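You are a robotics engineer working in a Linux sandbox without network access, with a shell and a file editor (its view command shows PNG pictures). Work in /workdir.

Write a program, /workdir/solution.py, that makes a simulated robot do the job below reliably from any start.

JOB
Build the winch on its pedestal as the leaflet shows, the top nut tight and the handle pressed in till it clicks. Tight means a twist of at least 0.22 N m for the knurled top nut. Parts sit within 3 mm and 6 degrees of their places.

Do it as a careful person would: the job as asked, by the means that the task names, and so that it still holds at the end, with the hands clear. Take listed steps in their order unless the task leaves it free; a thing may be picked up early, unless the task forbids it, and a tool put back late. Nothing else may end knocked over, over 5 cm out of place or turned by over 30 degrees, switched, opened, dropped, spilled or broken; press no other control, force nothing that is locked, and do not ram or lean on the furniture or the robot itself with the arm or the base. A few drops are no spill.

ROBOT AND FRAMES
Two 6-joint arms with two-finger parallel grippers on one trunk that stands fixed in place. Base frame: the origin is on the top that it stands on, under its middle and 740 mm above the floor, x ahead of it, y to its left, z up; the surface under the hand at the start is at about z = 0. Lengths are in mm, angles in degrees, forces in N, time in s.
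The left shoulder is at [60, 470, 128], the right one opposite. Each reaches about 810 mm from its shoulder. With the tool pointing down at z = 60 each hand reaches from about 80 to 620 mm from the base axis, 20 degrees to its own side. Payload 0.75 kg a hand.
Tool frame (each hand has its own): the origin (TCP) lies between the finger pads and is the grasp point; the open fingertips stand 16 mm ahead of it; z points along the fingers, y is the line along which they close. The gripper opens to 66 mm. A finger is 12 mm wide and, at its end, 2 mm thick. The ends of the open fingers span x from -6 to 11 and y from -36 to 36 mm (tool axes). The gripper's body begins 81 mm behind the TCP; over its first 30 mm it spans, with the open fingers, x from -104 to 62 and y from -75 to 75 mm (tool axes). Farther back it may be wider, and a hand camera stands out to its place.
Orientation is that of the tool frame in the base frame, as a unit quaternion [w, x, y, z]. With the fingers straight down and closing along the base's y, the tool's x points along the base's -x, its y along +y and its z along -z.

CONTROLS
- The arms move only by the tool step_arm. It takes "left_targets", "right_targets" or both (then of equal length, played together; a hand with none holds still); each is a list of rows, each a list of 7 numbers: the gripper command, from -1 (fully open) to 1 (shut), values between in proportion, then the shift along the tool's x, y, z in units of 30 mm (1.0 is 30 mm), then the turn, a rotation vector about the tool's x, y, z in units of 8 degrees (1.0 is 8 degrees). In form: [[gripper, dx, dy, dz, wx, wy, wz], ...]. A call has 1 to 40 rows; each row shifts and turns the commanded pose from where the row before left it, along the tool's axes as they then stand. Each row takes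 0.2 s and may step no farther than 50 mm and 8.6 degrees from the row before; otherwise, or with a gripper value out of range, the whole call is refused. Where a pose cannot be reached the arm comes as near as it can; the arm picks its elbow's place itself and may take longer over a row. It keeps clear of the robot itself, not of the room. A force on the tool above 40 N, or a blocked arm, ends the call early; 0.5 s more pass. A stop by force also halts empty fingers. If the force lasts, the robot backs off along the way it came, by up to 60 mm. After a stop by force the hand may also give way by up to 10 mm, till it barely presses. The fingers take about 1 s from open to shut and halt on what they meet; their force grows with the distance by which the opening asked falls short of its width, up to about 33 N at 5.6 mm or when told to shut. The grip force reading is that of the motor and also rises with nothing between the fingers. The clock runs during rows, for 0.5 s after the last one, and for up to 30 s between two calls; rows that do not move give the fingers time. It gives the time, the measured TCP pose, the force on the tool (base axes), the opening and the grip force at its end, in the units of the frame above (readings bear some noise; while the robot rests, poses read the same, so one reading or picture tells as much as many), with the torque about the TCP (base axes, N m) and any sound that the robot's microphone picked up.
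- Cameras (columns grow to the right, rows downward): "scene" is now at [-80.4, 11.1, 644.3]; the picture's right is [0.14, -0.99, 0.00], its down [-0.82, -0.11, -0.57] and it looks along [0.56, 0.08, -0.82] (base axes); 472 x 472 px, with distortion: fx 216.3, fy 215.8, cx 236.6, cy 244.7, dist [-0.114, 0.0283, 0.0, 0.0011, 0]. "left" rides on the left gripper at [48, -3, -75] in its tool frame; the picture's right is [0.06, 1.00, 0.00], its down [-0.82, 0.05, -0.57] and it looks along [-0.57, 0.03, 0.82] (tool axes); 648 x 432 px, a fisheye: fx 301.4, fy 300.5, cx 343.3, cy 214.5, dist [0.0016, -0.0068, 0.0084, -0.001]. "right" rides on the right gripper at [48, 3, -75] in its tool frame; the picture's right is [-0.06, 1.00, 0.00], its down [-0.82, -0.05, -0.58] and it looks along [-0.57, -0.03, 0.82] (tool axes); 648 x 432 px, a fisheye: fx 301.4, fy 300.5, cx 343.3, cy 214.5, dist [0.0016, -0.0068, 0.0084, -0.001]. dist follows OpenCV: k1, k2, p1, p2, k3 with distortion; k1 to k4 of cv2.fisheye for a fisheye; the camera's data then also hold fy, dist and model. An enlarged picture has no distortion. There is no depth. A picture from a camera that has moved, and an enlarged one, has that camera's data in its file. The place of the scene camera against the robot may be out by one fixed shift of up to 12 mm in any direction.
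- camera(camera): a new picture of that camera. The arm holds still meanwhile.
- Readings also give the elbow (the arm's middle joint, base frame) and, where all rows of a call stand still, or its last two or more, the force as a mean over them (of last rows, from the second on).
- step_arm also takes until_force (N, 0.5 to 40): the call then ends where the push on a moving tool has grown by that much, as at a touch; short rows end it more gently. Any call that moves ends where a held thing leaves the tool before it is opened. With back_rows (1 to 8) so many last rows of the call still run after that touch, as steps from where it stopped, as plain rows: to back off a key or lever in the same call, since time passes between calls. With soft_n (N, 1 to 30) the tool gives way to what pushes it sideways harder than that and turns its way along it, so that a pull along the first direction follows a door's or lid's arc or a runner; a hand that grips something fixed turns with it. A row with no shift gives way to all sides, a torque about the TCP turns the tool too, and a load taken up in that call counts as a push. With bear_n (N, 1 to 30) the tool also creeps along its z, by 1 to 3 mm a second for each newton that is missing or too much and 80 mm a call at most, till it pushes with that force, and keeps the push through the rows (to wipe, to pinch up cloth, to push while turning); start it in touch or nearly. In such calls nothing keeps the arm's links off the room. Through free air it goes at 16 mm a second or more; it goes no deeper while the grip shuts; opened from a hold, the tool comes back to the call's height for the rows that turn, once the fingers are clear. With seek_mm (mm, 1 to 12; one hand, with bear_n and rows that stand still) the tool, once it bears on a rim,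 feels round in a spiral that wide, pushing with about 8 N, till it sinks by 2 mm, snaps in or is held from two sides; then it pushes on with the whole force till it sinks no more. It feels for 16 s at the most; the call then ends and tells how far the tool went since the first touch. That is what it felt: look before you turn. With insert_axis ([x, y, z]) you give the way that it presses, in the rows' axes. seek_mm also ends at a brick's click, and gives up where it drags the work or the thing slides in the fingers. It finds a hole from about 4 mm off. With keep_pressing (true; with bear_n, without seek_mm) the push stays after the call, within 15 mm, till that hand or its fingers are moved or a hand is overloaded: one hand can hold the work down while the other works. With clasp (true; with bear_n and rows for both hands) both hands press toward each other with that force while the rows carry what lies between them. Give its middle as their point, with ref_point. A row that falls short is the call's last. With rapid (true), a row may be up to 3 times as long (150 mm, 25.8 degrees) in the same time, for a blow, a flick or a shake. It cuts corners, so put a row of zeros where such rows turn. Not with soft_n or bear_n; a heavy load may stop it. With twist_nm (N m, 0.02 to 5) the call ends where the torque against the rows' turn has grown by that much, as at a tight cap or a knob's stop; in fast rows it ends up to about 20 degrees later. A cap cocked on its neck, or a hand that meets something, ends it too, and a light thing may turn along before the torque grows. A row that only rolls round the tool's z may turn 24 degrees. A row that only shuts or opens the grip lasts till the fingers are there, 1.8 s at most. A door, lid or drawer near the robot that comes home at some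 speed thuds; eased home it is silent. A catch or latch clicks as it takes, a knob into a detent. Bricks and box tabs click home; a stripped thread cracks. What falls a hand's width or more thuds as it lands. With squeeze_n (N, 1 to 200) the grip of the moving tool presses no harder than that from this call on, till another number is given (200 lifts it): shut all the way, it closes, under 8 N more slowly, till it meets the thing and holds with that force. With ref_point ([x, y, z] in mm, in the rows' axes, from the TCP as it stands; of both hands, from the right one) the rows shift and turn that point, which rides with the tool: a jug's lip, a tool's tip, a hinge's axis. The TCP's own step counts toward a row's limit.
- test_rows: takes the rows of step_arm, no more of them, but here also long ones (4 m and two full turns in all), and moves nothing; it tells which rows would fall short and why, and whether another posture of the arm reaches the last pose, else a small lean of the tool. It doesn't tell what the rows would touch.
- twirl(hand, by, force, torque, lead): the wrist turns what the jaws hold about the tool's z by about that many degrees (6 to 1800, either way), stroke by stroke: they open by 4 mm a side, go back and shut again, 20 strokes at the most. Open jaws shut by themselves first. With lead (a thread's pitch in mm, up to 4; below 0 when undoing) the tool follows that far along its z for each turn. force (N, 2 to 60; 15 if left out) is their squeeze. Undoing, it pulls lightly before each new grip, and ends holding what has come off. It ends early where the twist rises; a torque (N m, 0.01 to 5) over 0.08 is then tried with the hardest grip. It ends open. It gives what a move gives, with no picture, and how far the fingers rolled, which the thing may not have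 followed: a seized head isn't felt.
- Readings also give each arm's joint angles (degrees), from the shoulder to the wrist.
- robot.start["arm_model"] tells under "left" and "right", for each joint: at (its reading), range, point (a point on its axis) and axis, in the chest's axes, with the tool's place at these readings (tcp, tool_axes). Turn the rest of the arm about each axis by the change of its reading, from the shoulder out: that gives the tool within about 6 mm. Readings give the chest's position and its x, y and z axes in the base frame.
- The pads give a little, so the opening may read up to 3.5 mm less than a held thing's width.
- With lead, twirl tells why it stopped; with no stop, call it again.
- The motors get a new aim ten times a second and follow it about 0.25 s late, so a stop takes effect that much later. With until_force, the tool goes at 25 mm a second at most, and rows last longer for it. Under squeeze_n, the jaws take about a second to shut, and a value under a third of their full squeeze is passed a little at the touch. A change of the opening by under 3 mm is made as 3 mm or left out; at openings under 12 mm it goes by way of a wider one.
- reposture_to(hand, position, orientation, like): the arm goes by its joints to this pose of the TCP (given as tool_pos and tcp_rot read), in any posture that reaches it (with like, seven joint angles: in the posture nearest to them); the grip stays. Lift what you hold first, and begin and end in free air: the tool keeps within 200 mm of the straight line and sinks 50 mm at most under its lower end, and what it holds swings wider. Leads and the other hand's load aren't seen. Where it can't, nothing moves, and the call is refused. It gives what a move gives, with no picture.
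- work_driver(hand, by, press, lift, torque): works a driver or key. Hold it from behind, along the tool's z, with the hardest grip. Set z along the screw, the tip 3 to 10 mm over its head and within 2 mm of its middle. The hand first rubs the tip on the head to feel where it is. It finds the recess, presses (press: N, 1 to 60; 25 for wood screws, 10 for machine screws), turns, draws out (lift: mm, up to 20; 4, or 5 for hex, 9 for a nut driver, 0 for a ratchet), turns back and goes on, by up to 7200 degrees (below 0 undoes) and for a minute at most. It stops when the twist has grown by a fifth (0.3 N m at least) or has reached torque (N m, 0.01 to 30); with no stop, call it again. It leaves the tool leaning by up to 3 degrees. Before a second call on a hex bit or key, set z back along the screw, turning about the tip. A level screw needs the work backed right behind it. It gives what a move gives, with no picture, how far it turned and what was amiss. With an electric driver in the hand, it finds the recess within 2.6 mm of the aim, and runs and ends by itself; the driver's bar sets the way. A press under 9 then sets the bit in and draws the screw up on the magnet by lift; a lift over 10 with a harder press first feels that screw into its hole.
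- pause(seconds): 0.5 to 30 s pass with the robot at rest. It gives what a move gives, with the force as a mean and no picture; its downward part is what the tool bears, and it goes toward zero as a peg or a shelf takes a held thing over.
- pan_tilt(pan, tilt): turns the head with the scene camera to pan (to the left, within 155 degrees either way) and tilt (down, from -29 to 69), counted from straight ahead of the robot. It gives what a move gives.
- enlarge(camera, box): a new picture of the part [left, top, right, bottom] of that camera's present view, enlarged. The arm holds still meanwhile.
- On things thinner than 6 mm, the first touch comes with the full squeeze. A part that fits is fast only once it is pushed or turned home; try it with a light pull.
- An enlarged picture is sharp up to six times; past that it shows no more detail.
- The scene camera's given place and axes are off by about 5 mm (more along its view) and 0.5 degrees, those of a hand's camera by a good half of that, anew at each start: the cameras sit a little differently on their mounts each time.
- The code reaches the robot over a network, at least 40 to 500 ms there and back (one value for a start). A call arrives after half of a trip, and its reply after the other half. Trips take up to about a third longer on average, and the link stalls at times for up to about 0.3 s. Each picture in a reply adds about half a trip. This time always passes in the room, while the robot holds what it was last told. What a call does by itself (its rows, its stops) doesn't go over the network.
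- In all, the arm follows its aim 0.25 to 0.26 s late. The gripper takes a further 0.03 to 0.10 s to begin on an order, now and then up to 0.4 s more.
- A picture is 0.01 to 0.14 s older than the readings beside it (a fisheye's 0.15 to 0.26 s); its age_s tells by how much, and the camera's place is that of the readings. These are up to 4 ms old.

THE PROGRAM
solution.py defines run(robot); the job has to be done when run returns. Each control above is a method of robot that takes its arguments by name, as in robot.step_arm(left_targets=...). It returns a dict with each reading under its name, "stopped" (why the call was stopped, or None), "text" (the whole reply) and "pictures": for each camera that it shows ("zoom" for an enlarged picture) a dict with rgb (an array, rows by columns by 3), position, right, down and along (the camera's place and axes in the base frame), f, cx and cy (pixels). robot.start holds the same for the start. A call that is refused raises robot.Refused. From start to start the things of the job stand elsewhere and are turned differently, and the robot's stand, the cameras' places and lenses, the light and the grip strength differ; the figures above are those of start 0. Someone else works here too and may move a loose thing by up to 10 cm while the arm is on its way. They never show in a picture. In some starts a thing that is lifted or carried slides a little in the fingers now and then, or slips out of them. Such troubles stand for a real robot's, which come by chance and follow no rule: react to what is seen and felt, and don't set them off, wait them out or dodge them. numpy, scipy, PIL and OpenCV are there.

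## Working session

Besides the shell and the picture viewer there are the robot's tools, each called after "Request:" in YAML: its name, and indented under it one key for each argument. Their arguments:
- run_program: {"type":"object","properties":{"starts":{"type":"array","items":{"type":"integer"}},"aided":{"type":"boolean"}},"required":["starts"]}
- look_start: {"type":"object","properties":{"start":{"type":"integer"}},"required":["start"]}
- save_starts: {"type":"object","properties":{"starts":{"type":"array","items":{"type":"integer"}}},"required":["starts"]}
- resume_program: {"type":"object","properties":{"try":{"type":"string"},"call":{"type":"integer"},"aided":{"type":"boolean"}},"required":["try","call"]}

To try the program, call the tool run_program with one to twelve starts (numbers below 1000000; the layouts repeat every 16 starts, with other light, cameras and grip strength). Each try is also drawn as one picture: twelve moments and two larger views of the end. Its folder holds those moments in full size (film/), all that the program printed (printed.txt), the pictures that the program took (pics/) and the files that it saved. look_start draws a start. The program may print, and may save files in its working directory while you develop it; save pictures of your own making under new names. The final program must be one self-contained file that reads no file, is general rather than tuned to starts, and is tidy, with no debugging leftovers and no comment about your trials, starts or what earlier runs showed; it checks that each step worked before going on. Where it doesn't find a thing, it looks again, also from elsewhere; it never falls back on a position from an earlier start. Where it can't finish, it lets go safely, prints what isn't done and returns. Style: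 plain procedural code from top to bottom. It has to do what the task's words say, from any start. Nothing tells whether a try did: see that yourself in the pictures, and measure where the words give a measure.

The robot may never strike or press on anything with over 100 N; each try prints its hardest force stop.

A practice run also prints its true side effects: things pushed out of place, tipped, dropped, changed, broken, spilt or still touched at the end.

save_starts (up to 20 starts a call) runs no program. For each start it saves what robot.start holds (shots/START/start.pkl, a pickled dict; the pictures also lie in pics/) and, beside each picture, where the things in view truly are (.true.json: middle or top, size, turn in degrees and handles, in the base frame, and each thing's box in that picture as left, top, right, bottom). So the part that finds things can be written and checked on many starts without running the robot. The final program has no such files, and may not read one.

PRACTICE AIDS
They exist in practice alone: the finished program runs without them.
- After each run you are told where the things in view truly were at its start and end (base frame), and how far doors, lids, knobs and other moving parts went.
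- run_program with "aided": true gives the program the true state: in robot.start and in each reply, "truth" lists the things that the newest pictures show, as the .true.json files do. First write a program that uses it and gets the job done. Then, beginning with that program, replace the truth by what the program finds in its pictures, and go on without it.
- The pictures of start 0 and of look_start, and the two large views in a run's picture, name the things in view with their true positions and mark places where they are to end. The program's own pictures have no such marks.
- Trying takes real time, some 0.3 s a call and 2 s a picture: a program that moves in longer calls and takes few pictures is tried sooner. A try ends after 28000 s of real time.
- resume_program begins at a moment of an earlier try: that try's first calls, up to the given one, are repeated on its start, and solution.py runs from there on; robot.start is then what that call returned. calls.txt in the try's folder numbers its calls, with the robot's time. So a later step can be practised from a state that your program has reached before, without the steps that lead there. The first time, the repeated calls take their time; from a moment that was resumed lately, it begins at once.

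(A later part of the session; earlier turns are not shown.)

```bash
cd /workdir; cat src/30_paths.py src/40_vision.py
```

```text
# ---------------------------------------------------------------- keeping clear
# An obstacle is an upright rounded block: x, y, turn, half length, half width, rounding, top.

def block(x, y, radius, top, turn=0, length=0, width=0):
    return [x, y, turn, length, width, radius, top]


def hand_balls(width):
    """Balls (x, y, z, radius) that stand for a gripper with its fingers this far apart."""
    balls = []
    for z in (16, 10, 3, -5, -14, -24, -34, -45):
        k = (16 - z) / 61
        for x in np.linspace(-4 - 22 * k, 9 + 20 * k, 3 + int(4 * k)):
            balls += [(x, s * (width / 2 + t), z, 0) for s in (-1, 1) for t in (0, 2.5 + 21.5 * k)]
    balls += [(x, s * (width / 2 + t), -58, 0) for x in (-19, 0, 19) for s in (-1, 1) for t in (0, 12, 24)]
    balls += [(x, y, z, 0) for x, z in ((19, -70), (0, -70), (-19, -70), (30, -94), (-30, -94))
              for y in np.linspace(-75, 75, 13)]
    balls += [(x, y, z, 0) for x, z in ((-87, -90), (-95, -93), (-104, -113), (-68, -130), (-70, -97), (-50, -100))
              for y in (-22, -7, 7, 22)]
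    balls += [(x, y, z, 0) for x, z in ((54, -70), (63, -83), (50, -93), (41, -80)) for y in (-11, 0, 11)]
    balls += [(0, y, -115, 33) for y in (-15, 15)] + [(0, 0, z, 36) for z in (-145, -175, -200, -225)]
    return np.array(balls, float)


def distances(balls, obstacles):
    """How far each ball is from the nearest obstacle."""
    o = np.array(obstacles, float).reshape(-1, 7)
    flat = balls.reshape(-1, 4)
    near = flat[:, 2] - flat[:, 3]
    for x, y, turn, length, width, radius, top in o:
        size = np.hypot(length, width) + radius + 80
        k = np.flatnonzero((abs(flat[:, 0] - x) < size) & (abs(flat[:, 1] - y) < size) & (flat[:, 2] < top + 80))
        local = abs((flat[k, :2] - (x, y)) @ about(2, turn)[:2, :2])
        side = norm(np.maximum(local - (length, width), 0), axis=1) - radius
        above = flat[k, 2] - top
        apart = np.where((side > 0) & (above > 0), np.hypot(side, above), np.maximum(side, above))
        near[k] = np.minimum(near[k], apart - flat[k, 3])
    return near.reshape(balls.shape[:-1])


def arm_balls(h, q, width, load=None):
    """The balls of a hand, of what it holds and of its forearm, at a stack of joint readings."""
    own = hand_balls(width) if load is None else np.vstack([hand_balls(width), load])
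    elbow, wrist, _ = chain(h, q + ARM[h]['errors'][:6])
    forearm = np.stack([elbow[:, :3, 3] * k + wrist[:, :3, 3] * (1 - k) for k in np.linspace(0.15, 1, 6)], 1)
    centres = np.concatenate([carry(hand_pose(h, q), own[:, :3]), forearm + ARM[h]['errors'][6:9]], 1)
    radii = np.broadcast_to(np.r_[own[:, 3], [42] * 6], centres.shape[:2])
    return np.dstack([centres, radii])


def clearance(h, q, width, obstacles, load=None, tips=0, alone=False):
    """The least distance of an arm from the obstacles, the top and the other arm, for a stack of joint readings.
    The fingers' ends count as so much (tips) farther off."""
    q = np.atleast_2d(q)
    clear = np.full(len(q), -99.0)
    ok = joint_room(q) > -10
    if ok.any():
        balls = arm_balls(h, q[ok], width, load)
        apart = distances(balls, obstacles)
        own = hand_balls(width)
        apart[:, :len(own)] += tips * np.clip((own[:, 2] + 20) / 30, 0, 1)
        clear[ok] = apart.min(1)
    if ok.any() and not alone:
        other = OTHER[h]
        theirs = arm_balls(other, ARM[other]['q'][None], ARM[other]['width'], ARM[other]['load'])[0]
        theirs = np.vstack([theirs[theirs[:, 3] > 0], theirs[::5]])
        mine = np.concatenate([balls[:, ::4], balls[:, -12:]], 1)
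        between = cdist(mine[..., :3].reshape(-1, 3), theirs[:, :3]) - theirs[:, 3] - mine[..., 3].reshape(-1, 1)
        clear[ok] = np.minimum(clear[ok], between.reshape(len(mine), -1).min(1) - 20)
    return clear


def risen(h, q, height):
    """A way straight up by this height, drawn in toward the shoulder where the arm's reach ends."""
    start = hand_pose(h, q)
    inward = SHOULDER[h][:2] - start[:2, 3]
    way, drawn = [], 0
    for up in np.arange(20, height + 10, 20):
        pulls = drawn + np.arange(0, 45, 4.0)
        x, y = np.outer(inward / norm(inward), pulls)
        options = joints_for(h, shift(x, y, up) @ start)
        good = (joint_room(options) > min(1, joint_room(q) - 1)) & (abs(options - q).max(1) < 90)
        if not good.any():
            break
        q, drawn = options[good.argmax()], pulls[good.argmax()]
        way.append(q)
    return way


def escape(h, q, obstacles):
    """A way from the joint readings q out into free air, each step toward the most room."""
    arm = ARM[h]
    way, clear = [q], clearance(h, q, arm['width'], obstacles, arm['load'])[0]
    while clear < FREE_AIR + 4 and len(way) < 20:
        options = joints_for(h, shift(*ESCAPE_STEPS.T) @ hand_pose(h, way[-1]))
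        good = (joint_room(options) > min(1, joint_room(q) - 1)) & (abs(options - way[-1]).max(1) < 25)
        clears = np.where(good, clearance(h, options, arm['width'], obstacles, arm['load']), -99)
        best = (clears + 0.25 * ESCAPE_STEPS[:, 2]).argmax()
        if clears[best] < clear - 0.5:
            break
        way.append(options[best])
        clear = clears[best]
    return way


def through(knots):
    return [q for a, b in zip(knots, knots[1:]) for q in np.linspace(a, b, 3 + int(abs(b - a).max() / 2.5))[1:]]


def route(h, goal, obstacles):
    """A clear way to the joint readings goal: straight, or else out, up, across and down."""
    arm = ARM[h]

    def clear_of(way):
        return clearance(h, np.array(way), arm['width'], obstacles, arm['load'])
    way = through([arm['q'], goal])
    hands = hand_pose(h, np.array(way))[:, :3, 3]
    wanted = [clear_of(q) - 2 + 0.25 * norm(hands - hand_pose(h, q)[:3, 3], axis=1) for q in (arm['q'], goal)]
    if (clear_of(way) > np.minimum(FREE_AIR, np.min(wanted, 0))).all():
        return way
    out, back = escape(h, arm['q'], obstacles), escape(h, goal, obstacles)
    wanted = min(FREE_AIR, clear_of([out[-1], back[-1]]).min() - 2)
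    offsets = np.random.default_rng(0).normal(size=(20, 6)) * np.linspace(3, 25, 20)[:, None]
    offsets[:, 1] -= np.linspace(15, 50, 20)
    vias = np.clip((out[-1] + back[-1]) / 2 + offsets, JOINT_RANGE[0] + 8, JOINT_RANGE[1] - 8)
    best = None
    for via in [[], *vias[:, None], [MIDDLE_POSTURE]]:
        for level in (0, 110, 150, 190, 230, 270, 310) if len(via) == 0 else (0, 250):
            up, down = ([q] + risen(h, q, level - hand_pose(h, q)[2, 3]) for q in (out[-1], back[-1]))
            way = up[1:] + through([up[-1], *via, down[-1]]) + down[-2::-1]
            clear = clear_of(way).min()
            if best is None or clear > best[0]:
                best = clear, out[1:] + way + back[-2::-1]
            if clear >= wanted:
                return best[1]
    if best[0] < min(12, wanted):
        raise Trouble('no clear way for the %s arm' % h)
    return best[1]


def travel(h, goal):
    """Takes an arm through free air to the joint readings goal."""
    arm = ARM[h]
    if arm['adrift']:
        reposture(h, arm['aim'])
    stopped = follow(h, route(h, goal, all_obstacles()), 0.7 if arm['load'] is not None else 1.0, 3)
    if stopped:
        raise Trouble('the %s arm was stopped on its way: %s' % (h, stopped))


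def park(h):
    if abs(ARM[h]['q'] - PARK_POSTURE).max() > 5:
        travel(h, PARK_POSTURE)


# ---------------------------------------------------------------- cameras

def given_pose(picture):
    m = shift(*picture['position'])
    u, _, v = np.linalg.svd(np.array([picture['right'], picture['down'], picture['along']], float).T)
    m[:3, :3] = u @ v
    return m


def project(picture, points):
    """The pixels of points given in the camera's own frame."""
    x, y, z = points[..., 0], points[..., 1], points[..., 2]
    k = picture.get('dist')
    if picture.get('model') == 'fisheye':
        r = np.hypot(x, y) + 1e-9
        angle = np.arctan2(r, z)
        scale = angle * np.polyval([k[3], k[2], k[1], k[0], 1], angle ** 2) / r
        u, v = x * scale, y * scale
    else:
        u, v = x / np.maximum(z, 1e-3), y / np.maximum(z, 1e-3)
        if k is not None:
            r2 = np.minimum(u * u + v * v, 4)
            scale = np.polyval([k[4], k[1], k[0], 1], r2)
            u, v = (u * scale + 2 * k[2] * u * v + k[3] * (r2 + 2 * u * u),
                    v * scale + 2 * k[3] * u * v + k[2] * (r2 + 2 * v * v))
    return np.stack([picture['f'] * u + picture['cx'], picture.get('fy', picture['f']) * v + picture['cy']], -1)


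def pixels(picture, points):
    """The pixels of points of the room."""
    return project(picture, carry(inv(picture['pose']), points))


def snap(camera, points=None, margin=10):
    """A new picture; with points (in the camera's own frame), an enlarged one that takes them in."""
    if points is None:
        reply = JOB['robot'].camera(camera=camera)
    else:
        whole = JOB['lens'][camera]
        size = np.array(whole['rgb'].shape[1::-1])
        spots = np.clip(project(whole, np.asarray(points, float)), 0, size)
        half = np.clip(np.ptp(spots, axis=0).max() / 2 + margin, 40, size.min() / 2)
        middle = np.clip((spots.min(0) + spots.max(0)) / 2, half, size - half)
        reply = JOB['robot'].enlarge(camera=camera, box=[int(v) for v in np.r_[middle - half, middle + half]])
    picture = dict(next(iter(reply['pictures'].values())), camera=camera)
    if camera in ARM:
        picture.update(q=ARM[camera]['q'], width=ARM[camera]['width'], pose=camera_pose(camera, ARM[camera]['q']))
    else:
        picture['pose'] = JOB['head_error'] @ given_pose(picture)
    note_picture(picture, reply)  #D
    return picture


def sample(image, spots):
    spots = spots.astype(np.float32)
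    return cv2.remap(image, spots[..., 0], spots[..., 1], cv2.INTER_LINEAR, borderMode=cv2.BORDER_REPLICATE)


def tones(picture):
    """Log brightness and two colour differences, in which an edge is as strong in shade as in light."""
    if 'tones' not in picture:
        level = np.log(cv2.GaussianBlur(picture['rgb'].astype(np.float32), (0, 0), 1.0) + 4) / 2
        picture['tones'] = np.dstack([level.mean(2), 1.5 * (level[..., 0] - level[..., 1]), level[..., 1] - level[..., 2]])
    return picture['tones']


# ---------------------------------------------------------------- fitting a thing's edges to pictures
# Edges are rows of a point and the direction of the edge there, in the thing's own frame.

def circle(radius, z, centre=(0, 0), count=40):
    a = (np.arange(count) + 0.5) * 2 * np.pi / count
    return np.c_[centre[0] + radius * np.cos(a), centre[1] + radius * np.sin(a), np.full(count, z),
                 -np.sin(a), np.cos(a), np.zeros(count)]


def segment(a, b, count=8):
    a, b = np.array(a, float), np.array(b, float)
    return np.c_[a + (np.arange(count)[:, None] + 0.5) / count * (b - a), np.tile((b - a) / norm(b - a), (count, 1))]


def polygon(corners, z, spacing=1.5):
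    corners = np.c_[corners, np.full(len(corners), z)]
    return np.vstack([segment(a, b, 1 + int(norm(b - a) / spacing)) for a, b in zip(corners, np.roll(corners, -1, 0))])


def flanks(low, high, eye, count=10):
    """The two outlines, seen from the eye, of an upright cylinder or cone between two circles (radius, height)."""
    (r0, z0), (r1, z1) = low, high
    at_eye = r0 + (r1 - r0) * (eye[2] - z0) / (z1 - z0)
    spread = np.degrees(np.arccos(np.clip(at_eye / (norm(eye[:2]) + 1e-9), -1, 1)))
    ways = [about(2, heading(eye) + s * spread)[:2, 0] for s in (-1, 1)]
    return np.vstack([segment([*r0 * way, z0], [*r1 * way, z1], count) for way in ways])


def behind(points, eye, radius, low, high, centre=(0, 0)):
    """Which points an upright cylinder hides from the eye."""
    ray, start = eye - points[:, :3], points[:, :2] - centre
    a, b = (ray[:, :2] ** 2).sum(1) + 1e-9, (start * ray[:, :2]).sum(1)
    square = b * b - a * ((start ** 2).sum(1) - radius ** 2)
    root = np.sqrt(np.maximum(square, 0))
    levels = np.sort((np.array([low, high]) - points[:, 2:3]) / (ray[:, 2:] + 1e-9), axis=1)
    enter = np.maximum(np.maximum((-b - root) / a, levels[:, 0]), 0)
    return (square > 0) & (np.minimum(np.minimum((root - b) / a, levels[:, 1]), 1) > enter)


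def edge_pixels(picture, seen, edges):
    """Where edges lie in a picture, and their normals; seen is the thing's pose in the camera's frame."""
    spots = project(picture, carry(seen, edges[:, :3]))
    along = project(picture, carry(seen, edges[:, :3] + 0.1 * edges[:, 3:6])) - spots
    along /= norm(along, axis=1, keepdims=True) + 1e-12
    return spots, along[:, ::-1] * [-1, 1]


def uncovered(picture, spots, border=4):
    """Which pixels lie in the picture and are not behind the camera's own fingers."""
    height, width = picture['rgb'].shape[:2]
    inside = ((spots > border) & (spots < (width - border - 1, height - border - 1))).all(-1)
    if 'fingers' not in picture:
        picture['fingers'] = finger_mask(picture)
    return inside & (picture['fingers'][np.clip(spots[..., 1], 0, height - 1).astype(int),
                                        np.clip(spots[..., 0], 0, width - 1).astype(int)] == 0)


def nearest_edges(picture, spots, normals, reach):
    """How far along each normal the likeliest edge of the picture lies, and its strength."""
    steps = np.arange(-reach - 2, reach + 3.0)
    across = spots[:, None] + steps[:, None] * normals[:, None]
    strip = sum(sample(tones(picture), across + k * normals[:, None, ::-1] * [-1, 1]) for k in (-2, 0, 2)) / 3
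    slope = norm(strip[:, 2:] - strip[:, :-2], axis=2) / 2
    peaks = (slope[:, 1:-1] >= slope[:, 2:]) & (slope[:, 1:-1] > slope[:, :-2])
    score = peaks * np.sqrt(slope[:, 1:-1]) * np.exp(-(steps[2:-2] / reach) ** 2)
    rows, best = np.arange(len(spots)), score.argmax(1) + 1
    before, top, after = slope[rows, best - 1], slope[rows, best], slope[rows, best + 1]
    offset = steps[best + 1] + np.clip(0.5 * (before - after) / (before - 2 * top + after - 1e-12), -0.5, 0.5)
    return offset, top * (score.max(1) > 0)


def fit_edges(pictures, edges_from, seen_in, x, spread, reaches=(10, 6, 4, 3), prior=None):
    """Fits the numbers x so that a thing's edges lie on those of the pictures. seen_in(x, picture) is the thing's
    pose in the camera's frame, edges_from(eye, picture) its visible edges, spread how far x may be from the prior.
    Returns x, the share of the visible edges that were met, their number, and what the pictures tell about x."""
    x = np.array(x, float)
    prior = x.copy() if prior is None else prior
    stiffness = np.diag(1 / np.asarray(spread, float) ** 2)
    for reach in reaches:
        misses, effects, count = [np.zeros(0)], [np.zeros((0, len(x)))], 0
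        for picture in pictures:
            seen = seen_in(x, picture)
            edges = edges_from(inv(seen)[:3, 3], picture)
            spots, normals = edge_pixels(picture, seen, edges)
            keep = uncovered(picture, spots)
            if not keep.any():
                continue
            edges, spots, normals = edges[keep], spots[keep], normals[keep]
            offset, strength = nearest_edges(picture, spots, normals, reach)
            effect = slopes(lambda y: (project(picture, carry(seen_in(y, picture), edges[:, :3])) * normals).sum(1), x)[1]
            misses.append(-offset[strength > FAINTEST_EDGE])
            effects.append(effect[strength > FAINTEST_EDGE])
            count += len(edges)
        miss, effect, change = np.concatenate(misses), np.vstack(effects), np.zeros(len(x))
        for scale in np.linspace(reach / 2, reach / 5, 8):
            weight = 1 / (1 + ((miss + effect @ change) / scale) ** 2) ** 2
            told = effect.T @ (effect * weight[:, None])
            change = -np.linalg.solve(told + stiffness, effect.T @ (weight * miss) + stiffness @ (x - prior))
        x += change
    return x, (abs(miss + effect @ change) < 1.2).sum() / max(count, 1), count, told


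def slide_to_match(picture, guesses, edges, reach):
    """Of some guesses at a thing's pose in the camera's frame, the one that matches the picture best when it is
    slid by up to reach pixels. Returns its index, the slide and the match."""
    shrink = max(1.0, reach / 30)
    key = ('ridges', round(shrink, 1))
    shrink = key[1]
    if key not in picture:
        small = cv2.resize(tones(picture), None, fx=1 / shrink, fy=1 / shrink, interpolation=cv2.INTER_AREA)
        small = cv2.GaussianBlur(small, (0, 0), 1.0)
        free = uncovered(picture, (np.dstack(np.meshgrid(*map(np.arange, small.shape[1::-1]))) + 0.5) * shrink)
        gx, gy = cv2.Sobel(small, -1, 1, 0) / 8, cv2.Sobel(small, -1, 0, 1) / 8
        picture[key] = []
        for a in np.arange(8) * np.pi / 8:
            ridge = norm(gx * np.float32(np.cos(a)) + gy * np.float32(np.sin(a)), axis=2)
            ridge /= ridge + 0.02
            picture[key].append(np.pad((ridge - cv2.GaussianBlur(ridge, (0, 0), 6)) * free, 70))
    ridges, r = picture[key], int(reach / shrink) + 1
    best = None
    for index, seen in enumerate(guesses):
        spots, normals = edge_pixels(picture, seen, edges)
        match = np.zeros((2 * r + 1, 2 * r + 1), np.float32)
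        corners = np.round((spots + 0.5) / shrink - 0.5).astype(int) + 70 - r
        for (u, v), k in zip(corners, np.round(heading(normals) / 22.5).astype(int) % 8):
            if 0 <= u < ridges[k].shape[1] - 2 * r and 0 <= v < ridges[k].shape[0] - 2 * r:
                match += ridges[k][v:v + 2 * r + 1, u:u + 2 * r + 1]
        v, u = np.unravel_index(match.argmax(), match.shape)
        if best is None or match[v, u] / len(edges) > best[2]:
            best = index, np.array([u - r, v - r]) * shrink, match[v, u] / len(edges)
    return best
```

```bash
cd /workdir; cat src/50_calibrate.py src/60_parts.py
```

```text
# ---------------------------------------------------------------- learning where the hands truly are

def finger_mask(picture):
    """The pixels that the camera's own fingers may cover."""
    mask = np.zeros(picture['rgb'].shape[:2], np.uint8)
    if picture['camera'] in ARM:
        arm = ARM[picture['camera']]
        for side in (-1, 1):
            corners = [(x, side * (picture['width'] / 2 + y), z) for x, y, z in
                       ((-1.9, 0, 16), (8.1, 0, 16), (8.1, 1.5, 16), (-24, 6, -45), (22, 6, -45), (22, 26, -45), (-24, 26, -45))]
            points = np.array([np.linspace(a, b, 8) for a, b in itertools.combinations(corners, 2)]).reshape(-1, 3)
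            spots = np.clip(project(picture, carry(inv(arm['eye']), points)), -5000, 5000)
            cv2.fillConvexPoly(mask, cv2.convexHull(spots.astype(np.int32)), 1)
        size = 3 + 2 * int(picture['f'] * arm['eye_doubt'] / 100)
        mask = cv2.dilate(mask, np.ones((size, size), np.uint8))
    return mask


def pedestal_edges(eye, picture=None):
    plate = np.array([(79.6, 84.6, 19.2), (-79.6, 84.6, 19.2), (-79.6, -84.6, 19.2), (79.6, -84.6, 19.2)])
    edges = [segment(a, b, 20) for a, b in zip(plate, np.roll(plate, -1, 0)) if (eye - (a + b) / 2)[:2] @ (a + b)[:2] < 0]
    edges += [circle(3.45, 20.5, (x, y), 14) for x in (-67, 67) for y in (-72, 72)]
    edges += [circle(3.45, 25, 52 * about(2, a)[:2, 0], 14) for a in (0, -40, 140, 180)]
    edges += [circle(61.9, 24.4, count=50), flanks((15, 85), (15, 165), eye, 14), flanks((18, 28), (18, 47), eye, 3)]
    edges += [circle(radius, 37.6, boss, 13) for boss in BOSSES for radius in (9, 5.14)]
    if eye[2] > POST_TOP + 30:
        edges += [circle(13.73, POST_TOP, count=20), circle(9.65, POST_TOP, count=20), circle(8.39, 181.5, count=20)]
    edges = np.vstack(edges)
    return edges[~behind(edges, eye, 14.4, 20, 175) & ~behind(edges, eye, 17.5, 20, 49)]


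def viewing_poses(h, target, width, distances, elevations, rolls=24, azimuths=18):
    """Reachable and clear joint readings from which a hand's camera looks at a point."""
    d, e, a, r = (v.ravel() for v in np.meshgrid(distances, elevations, np.arange(azimuths) * 360 / azimuths,
                                                 np.arange(rolls) * 360 / rolls))
    cameras = shift(*target) @ about(2, a) @ about(1, -90 - e) @ about(2, r) @ shift(0, 0, -d) @ about(0, -8)
    q = joints_for(h, cameras @ inv(ARM[h]['eye']))
    q = q[joint_room(q) > 6]
    q = q[np.linspace(0, len(q) - 1, min(len(q), 400)).astype(int)]
    return q[clearance(h, q, width, all_obstacles(), ARM[h]['load']) > 30]


def sight_pedestal(h):
    """Finds the pedestal in a new picture and improves the arm's model by it."""
    arm = ARM[h]
    seen = inv(camera_pose(h, arm['q'])) @ JOB['pedestal']
    edges = pedestal_edges(inv(seen)[:3, 3])
    effect = slopes(lambda e: gap(seen, inv(camera_pose(h, arm['q'], e)) @ JOB['pedestal'], (0, 0, 50)), arm['errors'])[1]
    doubt = np.sqrt(np.diag(effect @ inv(arm['knowledge']) @ effect.T))
    angle = (2.2 * norm(doubt[:2]) + 3) / norm(seen[:3, 3])
    picture = snap(h, carry(seen, edges[:, :3]), 8 + 300 * angle)
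    seen = inv(picture['pose']) @ JOB['pedestal']
    middle = carry(seen, edges[:, :3].mean(0))
    rolls = np.linspace(-1, 1, 1 + 2 * int(doubt[5] + 0.5)) * 2 * doubt[5] * (doubt[5] >= 0.5)
    guesses = [pose(np.r_[0, 0, 0, middle / norm(middle) * roll]) @ seen for roll in rolls]
    index, slide, _ = slide_to_match(picture, guesses, edges, min(angle * picture['f'], 150))
    axis = np.cross(middle, middle + np.r_[slide * middle[2] / picture['f'], 0]) / (middle @ middle)
    seen = pose(np.r_[0, 0, 0, np.degrees(axis)]) @ guesses[index]
    x, share, count, told = fit_edges([picture], pedestal_edges, lambda x, _: nudged(seen, x, (0, 0, 50)), np.zeros(6),
                                      [15] * 3 + [3] * 3, (12, 8, 5, 4, 3))
    note('sight', h, doubt, slide, x, share, count)  #D
    note_fit(picture, nudged(seen, x, (0, 0, 50)), pedestal_edges)  #D
    if share < 0.5 or count < 150:
        return False
    spread = 9 * inv(told + 1e-3 * np.eye(6)) + np.diag([0.15, 0.15, 0.3, 0.1, 0.1, 0.1]) ** 2
    arm['sightings'].append((picture['q'], nudged(seen, x, (0, 0, 50)), np.linalg.cholesky(inv(spread)).T))
    fit_arm(h)
    return True


def fit_arm(h):
    """The errors of an arm's readings that best explain all its sightings of the pedestal."""
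    arm = ARM[h]
    q, seen, weight = (np.array(v) for v in zip(*arm['sightings']))

    def misses(errors):
        expected = inv(camera_pose(h, q, errors)) @ JOB['pedestal']
        turned = Rotation.from_matrix((expected @ inv(seen))[:, :3, :3]).as_rotvec(degrees=True)
        off = np.c_[carry(expected, (0, 0, 50)) - carry(seen, (0, 0, 50)), turned]
        return np.r_[np.einsum('nij,nj->ni', weight, off).ravel(), errors / ERROR_SPREAD]
    result = least_squares(misses, arm['errors'], loss='soft_l1', f_scale=2.0)
    arm['errors'], arm['knowledge'] = result.x, result.jac.T @ result.jac + 0.2 * np.diag(ERROR_SPREAD ** -2.0)
    note('arm', h, result.x, np.sqrt(np.mean(result.fun ** 2)))  #D


def calibrate(h):
    """The joint readings are degrees off. Pictures of the pedestal from the most telling postures show by how much."""
    arm = ARM[h]
    centre = carry(JOB['pedestal'], (0, 0, 60))
    options = viewing_poses(h, centre, 66, (240, 310, 400), (35, 50, 65, 80), 12, 12)
    effects = []
    for q in options:
        seen = inv(camera_pose(h, q)) @ JOB['pedestal']
        effect = slopes(lambda e: gap(seen, inv(camera_pose(h, q, e)) @ JOB['pedestal'], (0, 0, 50)), arm['errors'])[1]
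        effects.append(effect / np.array([0.3, 0.3, 0.7, 0.25, 0.25, 0.15])[:, None])
    effects = np.array(effects)
    worth = np.zeros(len(options))
    for attempt in range(20):
        if len(arm['sightings']) >= 11:
            return
        gain = np.linalg.slogdet(np.eye(6) + effects @ inv(arm['knowledge']) @ effects.transpose(0, 2, 1))[1]
        best = (gain * (1 - abs(options - arm['q']).max(1) / 700) + worth).argmax()
        worth[best] = -1e3
        travel(h, options[best])
        sight_pedestal(h)
    if len(arm['sightings']) < 7:
        raise Trouble('the %s camera does not see the pedestal well' % h)


def finger_edges(eye, picture):
    half = picture['width'] / 2
    return np.vstack([segment((a[0], s * (half + a[1]), a[2]), (b[0], s * (half + b[1]), b[2]), count)[1:last]
                      for s in (-1, 1) for a, b, count, last in (((8.1, -0.1, 16), (-1.9, -0.1, 15.9), 14, 13),
                                                                 ((-1.9, -0.1, 15.9), (-18.35, 4.5, -30), 30, 20),
                                                                 ((8.1, 1.5, 16), (15.75, 16, -20), 24, 14))])


def find_fingers(h):
    """Finds the camera's seat on the hand from pictures of the fingers at three openings."""
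    arm = ARM[h]
    seen = inv(arm['mount'])
    pictures = []
    for width in (14, 40, 66):
        set_fingers(h, width)
        picture = snap(h, carry(seen, [(0, width / 2 + 10, 20), (0, -width / 2 - 10, 20), (10, 0, -10)]), 15)
        picture['fingers'] = np.zeros(picture['rgb'].shape[:2], np.uint8)
        pictures.append(picture)
    slide = slide_to_match(picture, [seen], finger_edges(None, picture), 45)[1]
    seen = shift(*slide * seen[2, 3] / picture['f'], 0) @ seen
    x, share, _, _ = fit_edges(pictures, finger_edges, lambda x, _: nudged(seen, x), np.zeros(6), [4] * 3 + [0.15] * 3,
                               (20, 14, 9, 6, 4, 3))
    note('fingers', h, six_of(arm['mount'] @ nudged(seen, x)), share)  #D
    for picture in pictures: note_fit(picture, nudged(seen, x), finger_edges)  #D
    if share > 0.7:
        arm['eye'], arm['eye_doubt'] = inv(nudged(seen, x)), 0.8
    return share > 0.7


def wake_up(robot):
    JOB.clear()
    JOB.update(robot=robot, lens=robot.start['pictures'], head_error=np.eye(4), fixtures=[], things=[])
    for h in HANDS:
        ARM[h] = dict(errors=np.zeros(15), knowledge=np.diag(ERROR_SPREAD ** -2.0), sightings=[], grip=-1.0,
                      load=None, adrift=True, eye_doubt=7)
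    take_readings(robot.start)
    for h, arm in ARM.items():
        arm['mount'] = arm['eye'] = inv(arm['tool']) @ given_pose(JOB['lens'][h])
        arm['sag'] = droop(h, arm['q'])[0]
        arm['aim'] = arm['q'] + arm['sag']


# ---------------------------------------------------------------- the parts' shapes

def height_of(kind):
    return max(z for _, z in KINDS[kind]['section'])


def radius_of(kind):
    return max(r for r, _ in KINDS[kind]['section'])


def like_turns(kind, step=15):
    """The turns after which a part looks the same."""
    return np.arange(0, 360, KINDS[kind].get('alike') or step)


def both_sides(half):
    return np.array(half + [(x, -y) for x, y in half[::-1]], float)


def carry_edges(m, edges):
    return np.c_[carry(m, edges[:, :3]), edges[:, 3:6] @ m[:3, :3].T]


def hidden_by(kind, points, eye):
    """Which points the body of a part hides from the eye, all in the part's frame."""
    shape = KINDS[kind]
    if 'body' not in shape:
        body = np.zeros((2000, 700), np.uint8)
        cut = shape['section'] + [(0, 0)] * (shape['section'][0][0] == 0)
        cut += [(cut[-1][0] - 3, 0), (cut[-1][0] - 8, cut[0][1] - 4)] * (kind in ('drum', 'deep jaw'))
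        cv2.fillPoly(body, [np.round(np.array(cut) * 10 + (0, 10)).astype(np.int32)], 1)
        shape['body'] = cv2.erode(body, np.ones((3, 3), np.uint8))
    ray = eye - points[:, :3]
    nearby = np.geomspace(0.4, 130, 30) / norm(ray, axis=1, keepdims=True)
    crossing = (np.linspace(0.5, height_of(kind) - 0.5, 12) - points[:, 2:3]) / (ray[:, 2:] + 1e-9)
    steps = points[:, None, :3] + np.clip(np.hstack([nearby, crossing]), nearby[:, :1], 1)[..., None] * ray[:, None]
    return shape['body'][np.clip(steps[..., 2] * 10 + 10.5, 0, 1999).astype(int),
                         np.clip(norm(steps[..., :2], axis=2) * 10 + 0.5, 0, 699).astype(int)].any(1)


def pocket_edges(pockets, z):
    return [carry_edges(shift(x, y, z) @ about(2, turn), polygon(both_sides(rim), 0))
            for x, y, turn in pockets for rim in POCKET_RIMS]


def part_edges(kind, eye):
    """The edges of a part that can be seen from the eye, in the part's frame."""
    section = KINDS[kind]['section']
    if kind == 'pawl':
        return np.vstack([polygon(both_sides(PAWL_TOP), 14, 0.7), polygon(both_sides(PAWL_SIDE), 13.3, 2.5)])
    if kind == 'gear':
        tooth = np.array([(12.7, -1.8, 0), (16, -0.72, 0), (16, 0.72, 0), (12.7, 1.8, 0)])
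        outline = carry(about(2, np.arange(16) * 22.5), tooth).reshape(-1, 3)[:, :2]
        return np.vstack([polygon(outline, 12, 2), circle(4.25, 12)])
    edges = [circle(r, z, count=int(max(40, 1.5 * r)) if z > 1 else 20) for r, z in section if r > 0]
    edges += [flanks(low, high, eye, int(2 + (high[1] - low[1]) / 3)) for high, low in zip(section, section[1:])
              if high[1] - low[1] > 8 + 0.5 * abs(high[0] - low[0])]
    if kind == 'knob':
        edges = edges[:2] + edges[4:]
    if kind == 'pedestal':
        edges += pocket_edges(BASE_POCKETS, POCKET_TOP) + [circle(r, BOSS_TOP, boss, 30) for boss in BOSSES for r in (9, 5.14)]
        edges += [circle(3.45, 25, 52 * about(2, a)[:2, 0], 20) for a in (0, -40, 140, 180)]
    if kind == 'drum':
        edges += pocket_edges(DRUM_POCKETS, 99)
    if kind == 'feeder':
        edges += [segment((24, s * 8, 4), (49, s * 5.3, 4), 14) for s in (-1, 1)] + [segment((56.5, -5, 8), (56.5, 5, 8), 6)]
    if kind == 'handle':
        edges.append(carry_edges(shift(KNOB, 0, 0), part_edges('knob', eye - (KNOB, 0, 0))))
        bar = np.vstack([segment(*[(x, side * half, levels[k]) for x, half, *levels in BAR], 40)
                         for side in (-1, 1) for k in (0, 1)])
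        facing = (eye - bar[:, :3] - np.outer(eye[0] - bar[:, 0], (0, 0, 0.08)))[:, 1:] * np.repeat(
            [(-1, -1), (-1, 1), (1, -1), (1, 1)], 40, axis=0)
        edges.append(bar[(facing > 0).any(1) & ~hidden_by('knob', bar[:, :3] - (KNOB, 0, 0), eye - (KNOB, 0, 0))])
    edges = np.vstack(edges)
    return edges[~hidden_by(kind, edges, eye)]


def visible_edges(thing, at, eye):
    """Those edges of a thing at this pose that no other part hides; the eye is in the thing's frame."""
    edges = part_edges(thing['kind'], eye)
    for other in [JOB['base']] + JOB['things']:
        if other is not thing:
            place = inv(pose_of(other)) @ at
            if len(edges) and norm(place[:2, 3]) < 200:
                edges = edges[~hidden_by(other['kind'], carry(place, edges[:, :3]), carry(place, eye))]
    return edges


def pose_of(thing):
    return hand_pose(thing['hand']) @ ARM[thing['hand']]['holds'] if thing['state'] == 'held' else thing['pose']


def part_blocks(kind, at):
    """A part as obstacles."""
    x, y, z = at[:3, 3]
    turn = heading(at[:, 0])
    if kind == 'handle':
        balls = part_balls(kind)
        return [block(x, y, r, z + r) for (x, y, z), r in zip(carry(at, balls[:, :3]), balls[:, 3])]
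    if lean_of(at) > 30:
        middle = carry(at, (0, 0, height_of(kind) / 2))
        return [block(*middle[:2], radius_of(kind), middle[2] + radius_of(kind), heading(at[:, 2]), height_of(kind) / 2)]
    if kind == 'pawl':
        return [block(x, y, 4, z + 14, turn, 4.5)]
    section = KINDS[kind]['section']
    blocks = [block(x, y, r, z + top) for r, top in section
              if not any(r1 >= r and top1 >= top and (r1, top1) != (r, top) for r1, top1 in section)]
    if kind == 'drum':
        blocks += [block(*carry(at, (px, py, 0))[:2], 6.7, z + 99, turn, 4.5) for px, py, _ in DRUM_POCKETS]
    if kind == 'feeder':
        blocks.append(block(*carry(at, (38, 0, 0))[:2], 7, z + 9, turn, 13))
    return blocks


def part_balls(kind):
    """Balls that stand for a part in the hand."""
    if kind == 'handle':
        bar = [(x, 0, 21 + 0.08 * x, 10) for x in range(20, KNOB, 12)]
        return np.array([(0, 0, 8, 8), (0, 0, 17, 15)] + bar + [(KNOB, 0, z, 15) for z in range(47, 110, 12)], float)
    balls = [(*point[:3], 0) for r, z in KINDS[kind]['section'] for point in circle(r, z, count=4 + int(r / 2))]
    balls += [(0, 0, z, 8) for z in range(8, height_of(kind) - 20, 12)]
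    return np.array(balls + [(x, 0, 4, 5) for x in (30, 42, 53)] * (kind == 'feeder'), float)


def all_obstacles(without=None):
    return JOB['fixtures'] + [b for thing in JOB['things'] if thing is not without and thing['state'] != 'held'
                              for b in part_blocks(thing['kind'], thing['pose'])]


def pedestal_blocks():
    at = JOB['pedestal']
    x, y, turn = *at[:2, 3], heading(at[:, 0])
    return ([block(x, y, 3, 20, turn, 77, 82), block(x, y, 62, 25), block(x, y, 18, 50), block(x, y, 15, POST_TOP)]
            + [block(*carry(at, (*boss, 0))[:2], 9, 37.6) for boss in BOSSES]
            + [block(*carry(at, (px, py, 0))[:2], 6.7, 37.5, turn + pt, 4.5) for px, py, pt in BASE_POCKETS])


# ---------------------------------------------------------------- measuring a part

def picture_of(h, thing, margin=12):
    """An enlarged picture of a thing where it is thought to be."""
    r, top = radius_of(thing['kind']) + margin, height_of(thing['kind'])
    outline = np.vstack([circle(r, z, count=12) for z in (top + margin / 2, -margin / 2)])
    if thing['kind'] == 'handle':
        outline = np.vstack([outline] + [circle(r, z, (KNOB, 0), 6) for z in (30, 125)])
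    if thing['kind'] == 'feeder':
        outline = np.vstack([outline, circle(margin, 5, (55, 0), 6)])
    return snap(h, carry(inv(camera_pose(h, ARM[h]['q'])) @ pose_of(thing), outline[:, :3]), 0)


def measure(pictures, thing, spread, search=0, turns=(0,), pivot=None):
    """A thing's pose from pictures, and the share of its edges that were met. spread is how far it may be from where
    it is thought to be, along and about its own axes; search (mm) and turns widen the first look."""
    pivot = (0, 0, height_of(thing['kind'])) if pivot is None else pivot
    picture, spread = pictures[-1], np.array(spread, float)
    start = guess = pose_of(thing)
    view = inv(picture['pose'])

    def changed(x):
        return start @ shift(*pivot) @ pose(x) @ shift(*-np.array(pivot))
    if search:
        guesses = [guess @ about(2, turn) for turn in turns]
        edges = visible_edges(thing, guess, carry(inv(guess), picture['pose'][:3, 3]))
        edges = edges[uncovered(picture, pixels(picture, carry(guess, edges[:, :3])))] if len(turns) == 1 else edges
        if len(edges) < 20:
            return guess, 0
        reach = search * picture['f'] / carry(view @ guess, pivot)[2]
        index, slide, _ = slide_to_match(picture, [view @ g for g in guesses], edges, reach)
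        start = guesses[index]
        effect = slopes(lambda x: pixels(picture, carry(changed(np.r_[x, 0, 0, 0]), pivot)), np.zeros(3))[1] * spread[:3]
        start = changed(np.r_[spread[:3] * (np.linalg.pinv(effect) @ slide), 0, 0, 0])
    x, share, count, told = fit_edges(pictures, lambda eye, _: visible_edges(thing, start, eye),
                                      lambda x, p: inv(p['pose']) @ changed(x), np.zeros(6), spread / 4, (9, 6, 4, 3, 3))
    for p in pictures: note_fit(p, inv(p['pose']) @ changed(x), lambda eye, _: visible_edges(thing, start, eye), '%s %.2f' % (thing['kind'], share))  #D
    note('measure', thing['kind'], gap(guess, changed(x), pivot), share, count)  #D
    return changed(x), share * (count >= 20)
```

```bash
cd /workdir; cat src/70_plan.py src/80_handle.py
```

```text
# ---------------------------------------------------------------- choosing grips

def grip_pose(kind, lean, turn):
    """The hand's pose in a part's frame: the camera side toward the heading turn, the fingers leaning that way, and
    the middle of as much pad as reaches over the part on the part's axis."""
    hand = about(1, -lean) @ about(0, 180)
    if kind == 'drum':
        return about(2, turn) @ shift(0, 0, 59) @ hand @ shift(-3, 0, -7)
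    u, v = (w.ravel() for w in np.meshgrid(np.linspace(0, 1, 21), np.linspace(0, 1, 33)))
    pad = np.c_[(1 - u) * (1 - v), u * (1 - v), u * v, (1 - u) * v] @ PAD
    pad = carry(hand, np.insert(pad, 1, 0, axis=1))
    lowest, bite = pad[:, 2].min(), KINDS[kind]['bite']
    middle = np.average(pad[:, 0], weights=(pad[:, 2] < lowest + bite) * (1 - v))
    top = shift(BALANCE, 0, 27 + 0.08 * BALANCE) if kind == 'handle' else shift(0, 0, height_of(kind))
    return top @ about(2, turn) @ shift(-middle, 0, -bite - lowest) @ hand


def grips_for(kind, more_leans=()):
    """The grips on a kind of part, each with how much less it is liked than the first."""
    leans = list(dict.fromkeys(KINDS[kind]['leans'] + more_leans))
    return [(grip_pose(kind, lean, turn), 0.5 * leans.index(lean)) for lean in leans for turn in KINDS[kind].get('turns', (0,))]


def opening_for(kind):
    return min(KINDS[kind]['width'] + 11, 66)


def backed_off(kind, hand, distance):
    """A gripping pose drawn back along the way by which the fingers come and go."""
    if kind == 'drum':
        return hand @ shift(0, 0, -1.5 * distance)
    return shift(0, 0, distance) @ hand


def ease(h, hands, width, obstacles):
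    """How well an arm does at each row of hand poses: the clearance and the joints' room, or far below zero."""
    q = joints_for(h, hands)
    room = np.minimum(joint_room(q), (q[..., 2] - 22) / 2).min(1)
    score = np.full(len(q), -99.0)
    ok = np.nan_to_num(room, nan=-1) > 2
    if ok.any():
        clear = clearance(h, q[ok].reshape(-1, 6), width, obstacles, tips=4, alone=True).reshape(ok.sum(), -1).min(1)
        score[ok] = np.where(clear > 4, np.minimum(clear, 12) + 0.25 * np.minimum(room[ok], 20), clear - 50)
    return score


def pick_option(h, thing, at, grip):
    """The best way to take a part that lies at this pose with a given grip: the score, and the turn about its own
    axis that it has to be given in thought."""
    kind = thing['kind']
    spins = like_turns(kind, 10)
    hands = at @ about(2, spins) @ grip
    way = [backed_off(kind, hands, d) for d in (0, 15, 35)] + [shift(0, 0, lift_for(kind)) @ hands]
    score = ease(h, np.stack(way, 1), opening_for(kind), all_obstacles(thing))
    return score.max(), spins[score.argmax()]


def lift_for(kind):
    return {'spindle': 55, 'handle': 35}.get(kind, 25)


def seat_of(step):
    x, y, z, turn = step['seat']
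    return carrier_of(step)['pose'] @ shift(x, y, z) @ about(2, turn)


def carrier_of(step):
    return next(thing for thing in [JOB['base']] + JOB['things'] if thing['kind'] == step['on'])


def place_option(h, thing, step, grip):
    """The best way to put a part in with a given grip: the score, the turn on its seat, and how high to let go."""
    kind = thing['kind']
    obstacles = all_obstacles(thing)
    spins = np.arange(-180, 180, 15) if kind == 'handle' else like_turns(kind)
    hands = seat_of(step) @ about(2, spins) @ grip
    score, release = np.full(len(hands), -99.0), np.zeros(len(hands))
    for height in step['release']:
        todo = np.flatnonzero(score < 0)
        if len(todo):
            way = [shift(0, 0, z) @ hands[todo] for z in np.linspace(height, step['clear'] + 14, 2 + int(step['clear'] / 30))]
            way.append(backed_off(kind, way[0], 25))
            score[todo] = ease(h, np.stack(way, 1), KINDS[kind]['width'] + 6, obstacles)
            release[todo] = height
    score = np.where(score > 0, np.maximum(score - 0.2 * release - (kind == 'handle') * abs(spins) / 40, 0.1), score)
    return score.max(), spins[score.argmax()], release[score.argmax()]


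def place_options(thing, step):
    """All the ways in which a hand can put a part in."""
    options = []
    for h in HANDS:
        for grip, dislike in grips_for(thing['kind']):
            score, spin, release = place_option(h, thing, step, grip)
            if score > 0:
                options.append(dict(score=score - dislike, hand=h, grip=grip, seat_spin=spin, release=release))
    return options


def direct_plan(thing, at, places):
    """The best way to take a part from this pose and put it in with one and the same grip."""
    plans = []
    for place in places:
        score, spin = pick_option(place['hand'], thing, at, place['grip'])
        if score > 0:
            plans.append(dict(place, score=place['score'] + score, spin=spin))
    return max(plans, key=lambda plan: plan['score'], default=None)


def relay_plan(thing, places):
    """A way to set a part down where a hand can take it again and put it in."""
    kind = thing['kind']
    takings = []
    for h in HANDS:
        options = [(*pick_option(h, thing, thing['pose'], grip), grip)
                   for grip, _ in grips_for(kind, () if kind == 'drum' else (0, -15, 15, -45))]
        options = [dict(score=score - lean_of(-grip) / 20, hand=h, grip=grip, spin=spin)
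                   for score, spin, grip in options if score > 0]
        takings += sorted(options, key=lambda option: -option['score'])[:4]
    spots = np.array([(x, y, 0, 0) for x in range(140, 520, 25) for y in range(-300, 480, 25)], float)
    free = distances(spots + (0, 0, 1e4, 0), [b[:6] + [2e4] for b in all_obstacles(thing)]) - radius_of(kind)
    free = np.where(free > 80, 80, free) - 35 * (kind == 'feeder')
    merit = free - 0.25 * np.max([norm(spots[:, :2] - SHOULDER[h][:2], axis=1) for h in HANDS], 0)
    plans, tried = [], []
    for k in np.argsort(-merit):
        if free[k] < 12 or any(norm(spots[k] - other) < 45 for other in tried):
            continue
        tried.append(spots[k])
        for yaw in range(0, int(KINDS[kind].get('alike', 1)), 45):
            at = shift(*spots[k, :3]) @ about(2, yaw)
            onward = direct_plan(thing, at, places)
            for taking in takings if onward else ():
                score, spin = pick_option(taking['hand'], thing, at, taking['grip'])
                if score > 0:
                    plans.append(dict(taking, score=taking['score'] + score + onward['score'], relay=at @ about(2, spin)))
        if len(tried) >= (4 if plans else 25):
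            break
    return max(plans, key=lambda plan: plan['score'], default=None)


# ---------------------------------------------------------------- taking and putting

def face(h, point, distances=(150, 190), elevations=(85, 70, 55), near=None):
    """Takes a hand to where its camera looks at a point from close by, in a posture like the one given."""
    options = viewing_poses(h, point, ARM[h]['width'], distances, elevations)
    if not len(options):
        raise Trouble('the %s camera cannot get a look' % h)
    eyes = camera_pose(h, options)[:, :3, 3] - point
    steep = eyes[:, 2] / norm(eyes, axis=1)
    near = ARM[h]['q'] if near is None else near
    travel(h, options[(abs(options - near).max(1) / 100 - 3 * steep + norm(eyes, axis=1) / 200).argmin()])


def examine(h, thing, search):
    """Measures a resting part from where the hand is. Tells whether it is there."""
    alike = KINDS[thing['kind']].get('alike', 0)
    swing = min(alike / 2, 180 if search > 5 else 12)
    found, share = measure([picture_of(h, thing, search + 4)], thing, [search, search, 3, 0.01, 0.01, 8 if alike else 0.01],
                           search, np.linspace(-swing, swing, 1 + 2 * int(swing / 3)))
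    if share > 0.4:
        thing['pose'] = found
    return share > 0.4


def hold(h, thing, holds):
    """Notes what a hand holds, and its pose in the hand's frame."""
    balls = part_balls(thing['kind'])
    ARM[h].update(holds=holds, load=np.c_[carry(holds, balls[:, :3]), balls[:, 3]])
    thing.update(state='held', hand=h)


def take(h, thing, plan):
    kind = thing['kind']

    def goal(back=0):
        return backed_off(kind, thing['pose'] @ about(2, plan['spin']) @ plan['grip'], back)
    park(OTHER[h])
    ARM[h]['grip'] = -1.0
    face(h, carry(thing['pose'], (0, 0, height_of(kind))), near=joints_for(h, goal()))
    if not examine(h, thing, 10):
        raise Trouble('the %s is not where it was' % kind)
    ARM[h]['grip'] = 1 - opening_for(kind) / 33
    travel(h, joints_for(h, goal(30)))
    if not examine(h, thing, 4):
        raise Trouble('the %s is not where it was' % kind)
    glide(h, goal(KINDS[kind]['bite'] + 5))
    settle(h, goal(KINDS[kind]['bite'] + 4), (3, 0, 14), 1.5, 2, tries=3)
    glide(h, goal(1.5))
    settle(h, goal(), (3, 0, 14), 0.7, 0.7, 1.0)
    note('at grip', *DBG['settle'])  #D
    set_fingers(h, 0)
    holds = inv(hand_pose(h)) @ thing['pose'] @ about(2, plan['spin'])
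    holds = shift(0, -carry(holds, (0, 0, height_of(kind)))[1], 0) @ holds
    note('gripped', kind, ARM[h]['width'], ARM[h]['reply'][h + '_finger_force'], six_of(plan['grip'] @ holds))  #D
    hold(h, thing, holds)
    glide(h, shift(0, 0, lift_for(kind)) @ hand_pose(h), 0.3)
    note('lifted', ARM[h]['width'])  #D


def check_hold(h, thing):
    """Measures where a part sits in the fingers now."""
    alike = KINDS[thing['kind']].get('alike', 0)
    found, share = measure([picture_of(h, thing, 6)], thing, [3, 3, 3, 3, 3, 3 if alike else 0.01], 3,
                           np.arange(-10, 12, 2.5) if thing['kind'] == 'gear' else (0,))
    if share > 0.4:
        hold(h, thing, inv(hand_pose(h)) @ found)
    return share


def sight_seat(h, step, seat):
    """A seat as this arm sees it from here, measured by the edges round about it."""
    carrier = carrier_of(step)
    point = carry(seat, (0, 0, min(step['clear'], POST_TOP - seat[2, 3])))
    around = np.vstack([circle(30, z, point[:2], 12)[:, :3] for z in (point[2] + 5, point[2] - 15)])
    picture = snap(h, carry(inv(camera_pose(h, ARM[h]['q'])), around), 0)
    found, share = measure([picture], carrier, [4, 4, 3, 0.5, 0.5, 0.5 if carrier is JOB['base'] else 4], 4,
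                           pivot=carry(inv(carrier['pose']), point))
    if share < 0.35:
        return seat
    x, y, z, turn = step['seat']
    moved = found @ inv(carrier['pose'])
    return shift(*carry(moved, point) - point) @ seat @ about(2, heading(moved[:, 0]))


def let_go(h, thing, at, extra=8):
    set_fingers(h, min(KINDS[thing['kind']]['width'] + extra, 66))
    thing.update(pose=at, state='loose')
    ARM[h]['load'] = None
    ARM[h]['sag'] = droop(h, ARM[h]['q'])[0]


def press_down(h, goal, point, tries=4):
    """Lowers the hand toward a pose, pushing no more than lightly. Returns how far short it stays."""
    arm = ARM[h]
    free = arm['sag'].copy()
    rate = slopes(lambda q: carry(hand_pose(h, q), point), arm['q'])[1]
    for attempt in range(tries):
        short = carry(hand_pose(h), point)[2] - carry(goal, point)[2]
        if short < 0.8:
            break
        creep(h, shift(0, 0, max(short - 3, 0)) @ goal, point, np.array([0.5, 0.5, 0.7, 0.8, 0.8, 0.8]))
        wound = rate @ (arm['sag'] - free)
        arm['sag'] = free + (arm['sag'] - free) * min(1, 2.5 / (norm(wound) + 1e-9))
        note('  press', gap(goal, hand_pose(h), point), wound, ARM[h]['reply'][h + '_force'])  #D
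    short = carry(hand_pose(h), point)[2] - carry(goal, point)[2]
    if short > 1.5:
        arm['sag'] = free
    return short


def slide_down(h, goal, point):
    """Lowers the hand to a pose in stages, easing it on where it sticks. Returns how far short it stays."""
    short = gap(goal, hand_pose(h), point)[2]
    while short > 5:
        stage = shift(0, 0, max(short - 15, 2)) @ goal
        glide(h, stage, 0.15)
        note('  slide', gap(stage, hand_pose(h), point), ARM[h]['reply'][h + '_force'])  #D
        if gap(stage, hand_pose(h), point)[2] > 4 and press_down(h, stage, point) > 4:
            return gap(goal, hand_pose(h), point)[2]
        short = gap(goal, hand_pose(h), point)[2]
    return press_down(h, goal, point)


def put_in(h, thing, step, plan):
    arm = ARM[h]
    seat = nominal = seat_of(step) @ about(2, plan['seat_spin'])
    entry, mouth = step['entry'], (0, 0, step['clear'] - step['entry'] if thing['kind'] != 'ring' else 0)

    def hand_at(height, aside=(0, 0)):
        return shift(*aside, height) @ seat @ inv(arm['holds'])
    travel(h, joints_for(h, hand_at(step['clear'] + 14)))
    check_hold(h, thing)
    seat = sight_seat(h, step, nominal)
    if step['clear'] > entry:
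        settle(h, hand_at(step['clear'] + 10), arm['holds'][:3, 3], 1.5, 3, 1, 4)
        slide_down(h, hand_at(entry + 6), arm['holds'][:3, 3])
    depth = max(entry - 5, plan['release'])
    for attempt, aside in enumerate(SEARCH_PATTERN):
        glide(h, hand_at(entry + 3, aside), 0.3)
        if attempt in (1, 2, 8):
            check_hold(h, thing)
            seat = sight_seat(h, step, nominal)
        point = carry(arm['holds'], mouth)
        settle(h, hand_at(entry + 2, aside), point, 0.4, 1.0, 0.7)
        note('over', *DBG['settle'])  #D
        if press_down(h, hand_at(depth, aside), point, 6) < 1.5:
            break
    else:
        raise Trouble('the %s does not go in' % thing['kind'])
    note('in at attempt', attempt)  #D
    if depth > plan['release'] + 1:
        note('slid', slide_down(h, hand_at(plan['release'], aside), point))
    let_go(h, thing, seat)
    thing['state'] = 'built'
    glide(h, backed_off(thing['kind'], hand_pose(h), 30), 0.3)


def set_down(h, thing, plan):
    arm = ARM[h]
    travel(h, joints_for(h, shift(0, 0, 15) @ plan['relay'] @ inv(arm['holds'])))
    check_hold(h, thing)
    goal = plan['relay'] @ inv(arm['holds'])
    settle(h, shift(0, 0, 5) @ goal, arm['holds'][:3, 3], 3, 1.5, 1, 5)
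    press_down(h, shift(0, 0, -1) @ goal, arm['holds'][:3, 3])
    at = pose_of(thing)
    let_go(h, thing, shift(at[0, 3], at[1, 3], 0) @ about(2, heading(at[:, 0])), 11)
    glide(h, backed_off(thing['kind'], hand_pose(h), 30), 0.3)


def fit_part(step):
    kind = step['kind']
    loose = [t for t in JOB['things'] if t['kind'] == kind and t['state'] == 'loose']
    for attempt in range(3):
        places = place_options(loose[0], step)
        plans = [(direct_plan(thing, thing['pose'], places), thing) for thing in loose]
        if not any(plan for plan, _ in plans):
            plans = [(relay_plan(thing, places), thing) for thing in loose[:1]]
        if not any(plan for plan, _ in plans):
            raise Trouble('no way to bring the %s in' % kind)
        plan, thing = max((p for p in plans if p[0]), key=lambda p: p[0]['score'])
        note_plan(thing, plan)  #D
        take(plan['hand'], thing, plan)
        if 'relay' not in plan:
            put_in(plan['hand'], thing, step, plan)
            return plan['hand'], thing
        set_down(plan['hand'], thing, plan)
```

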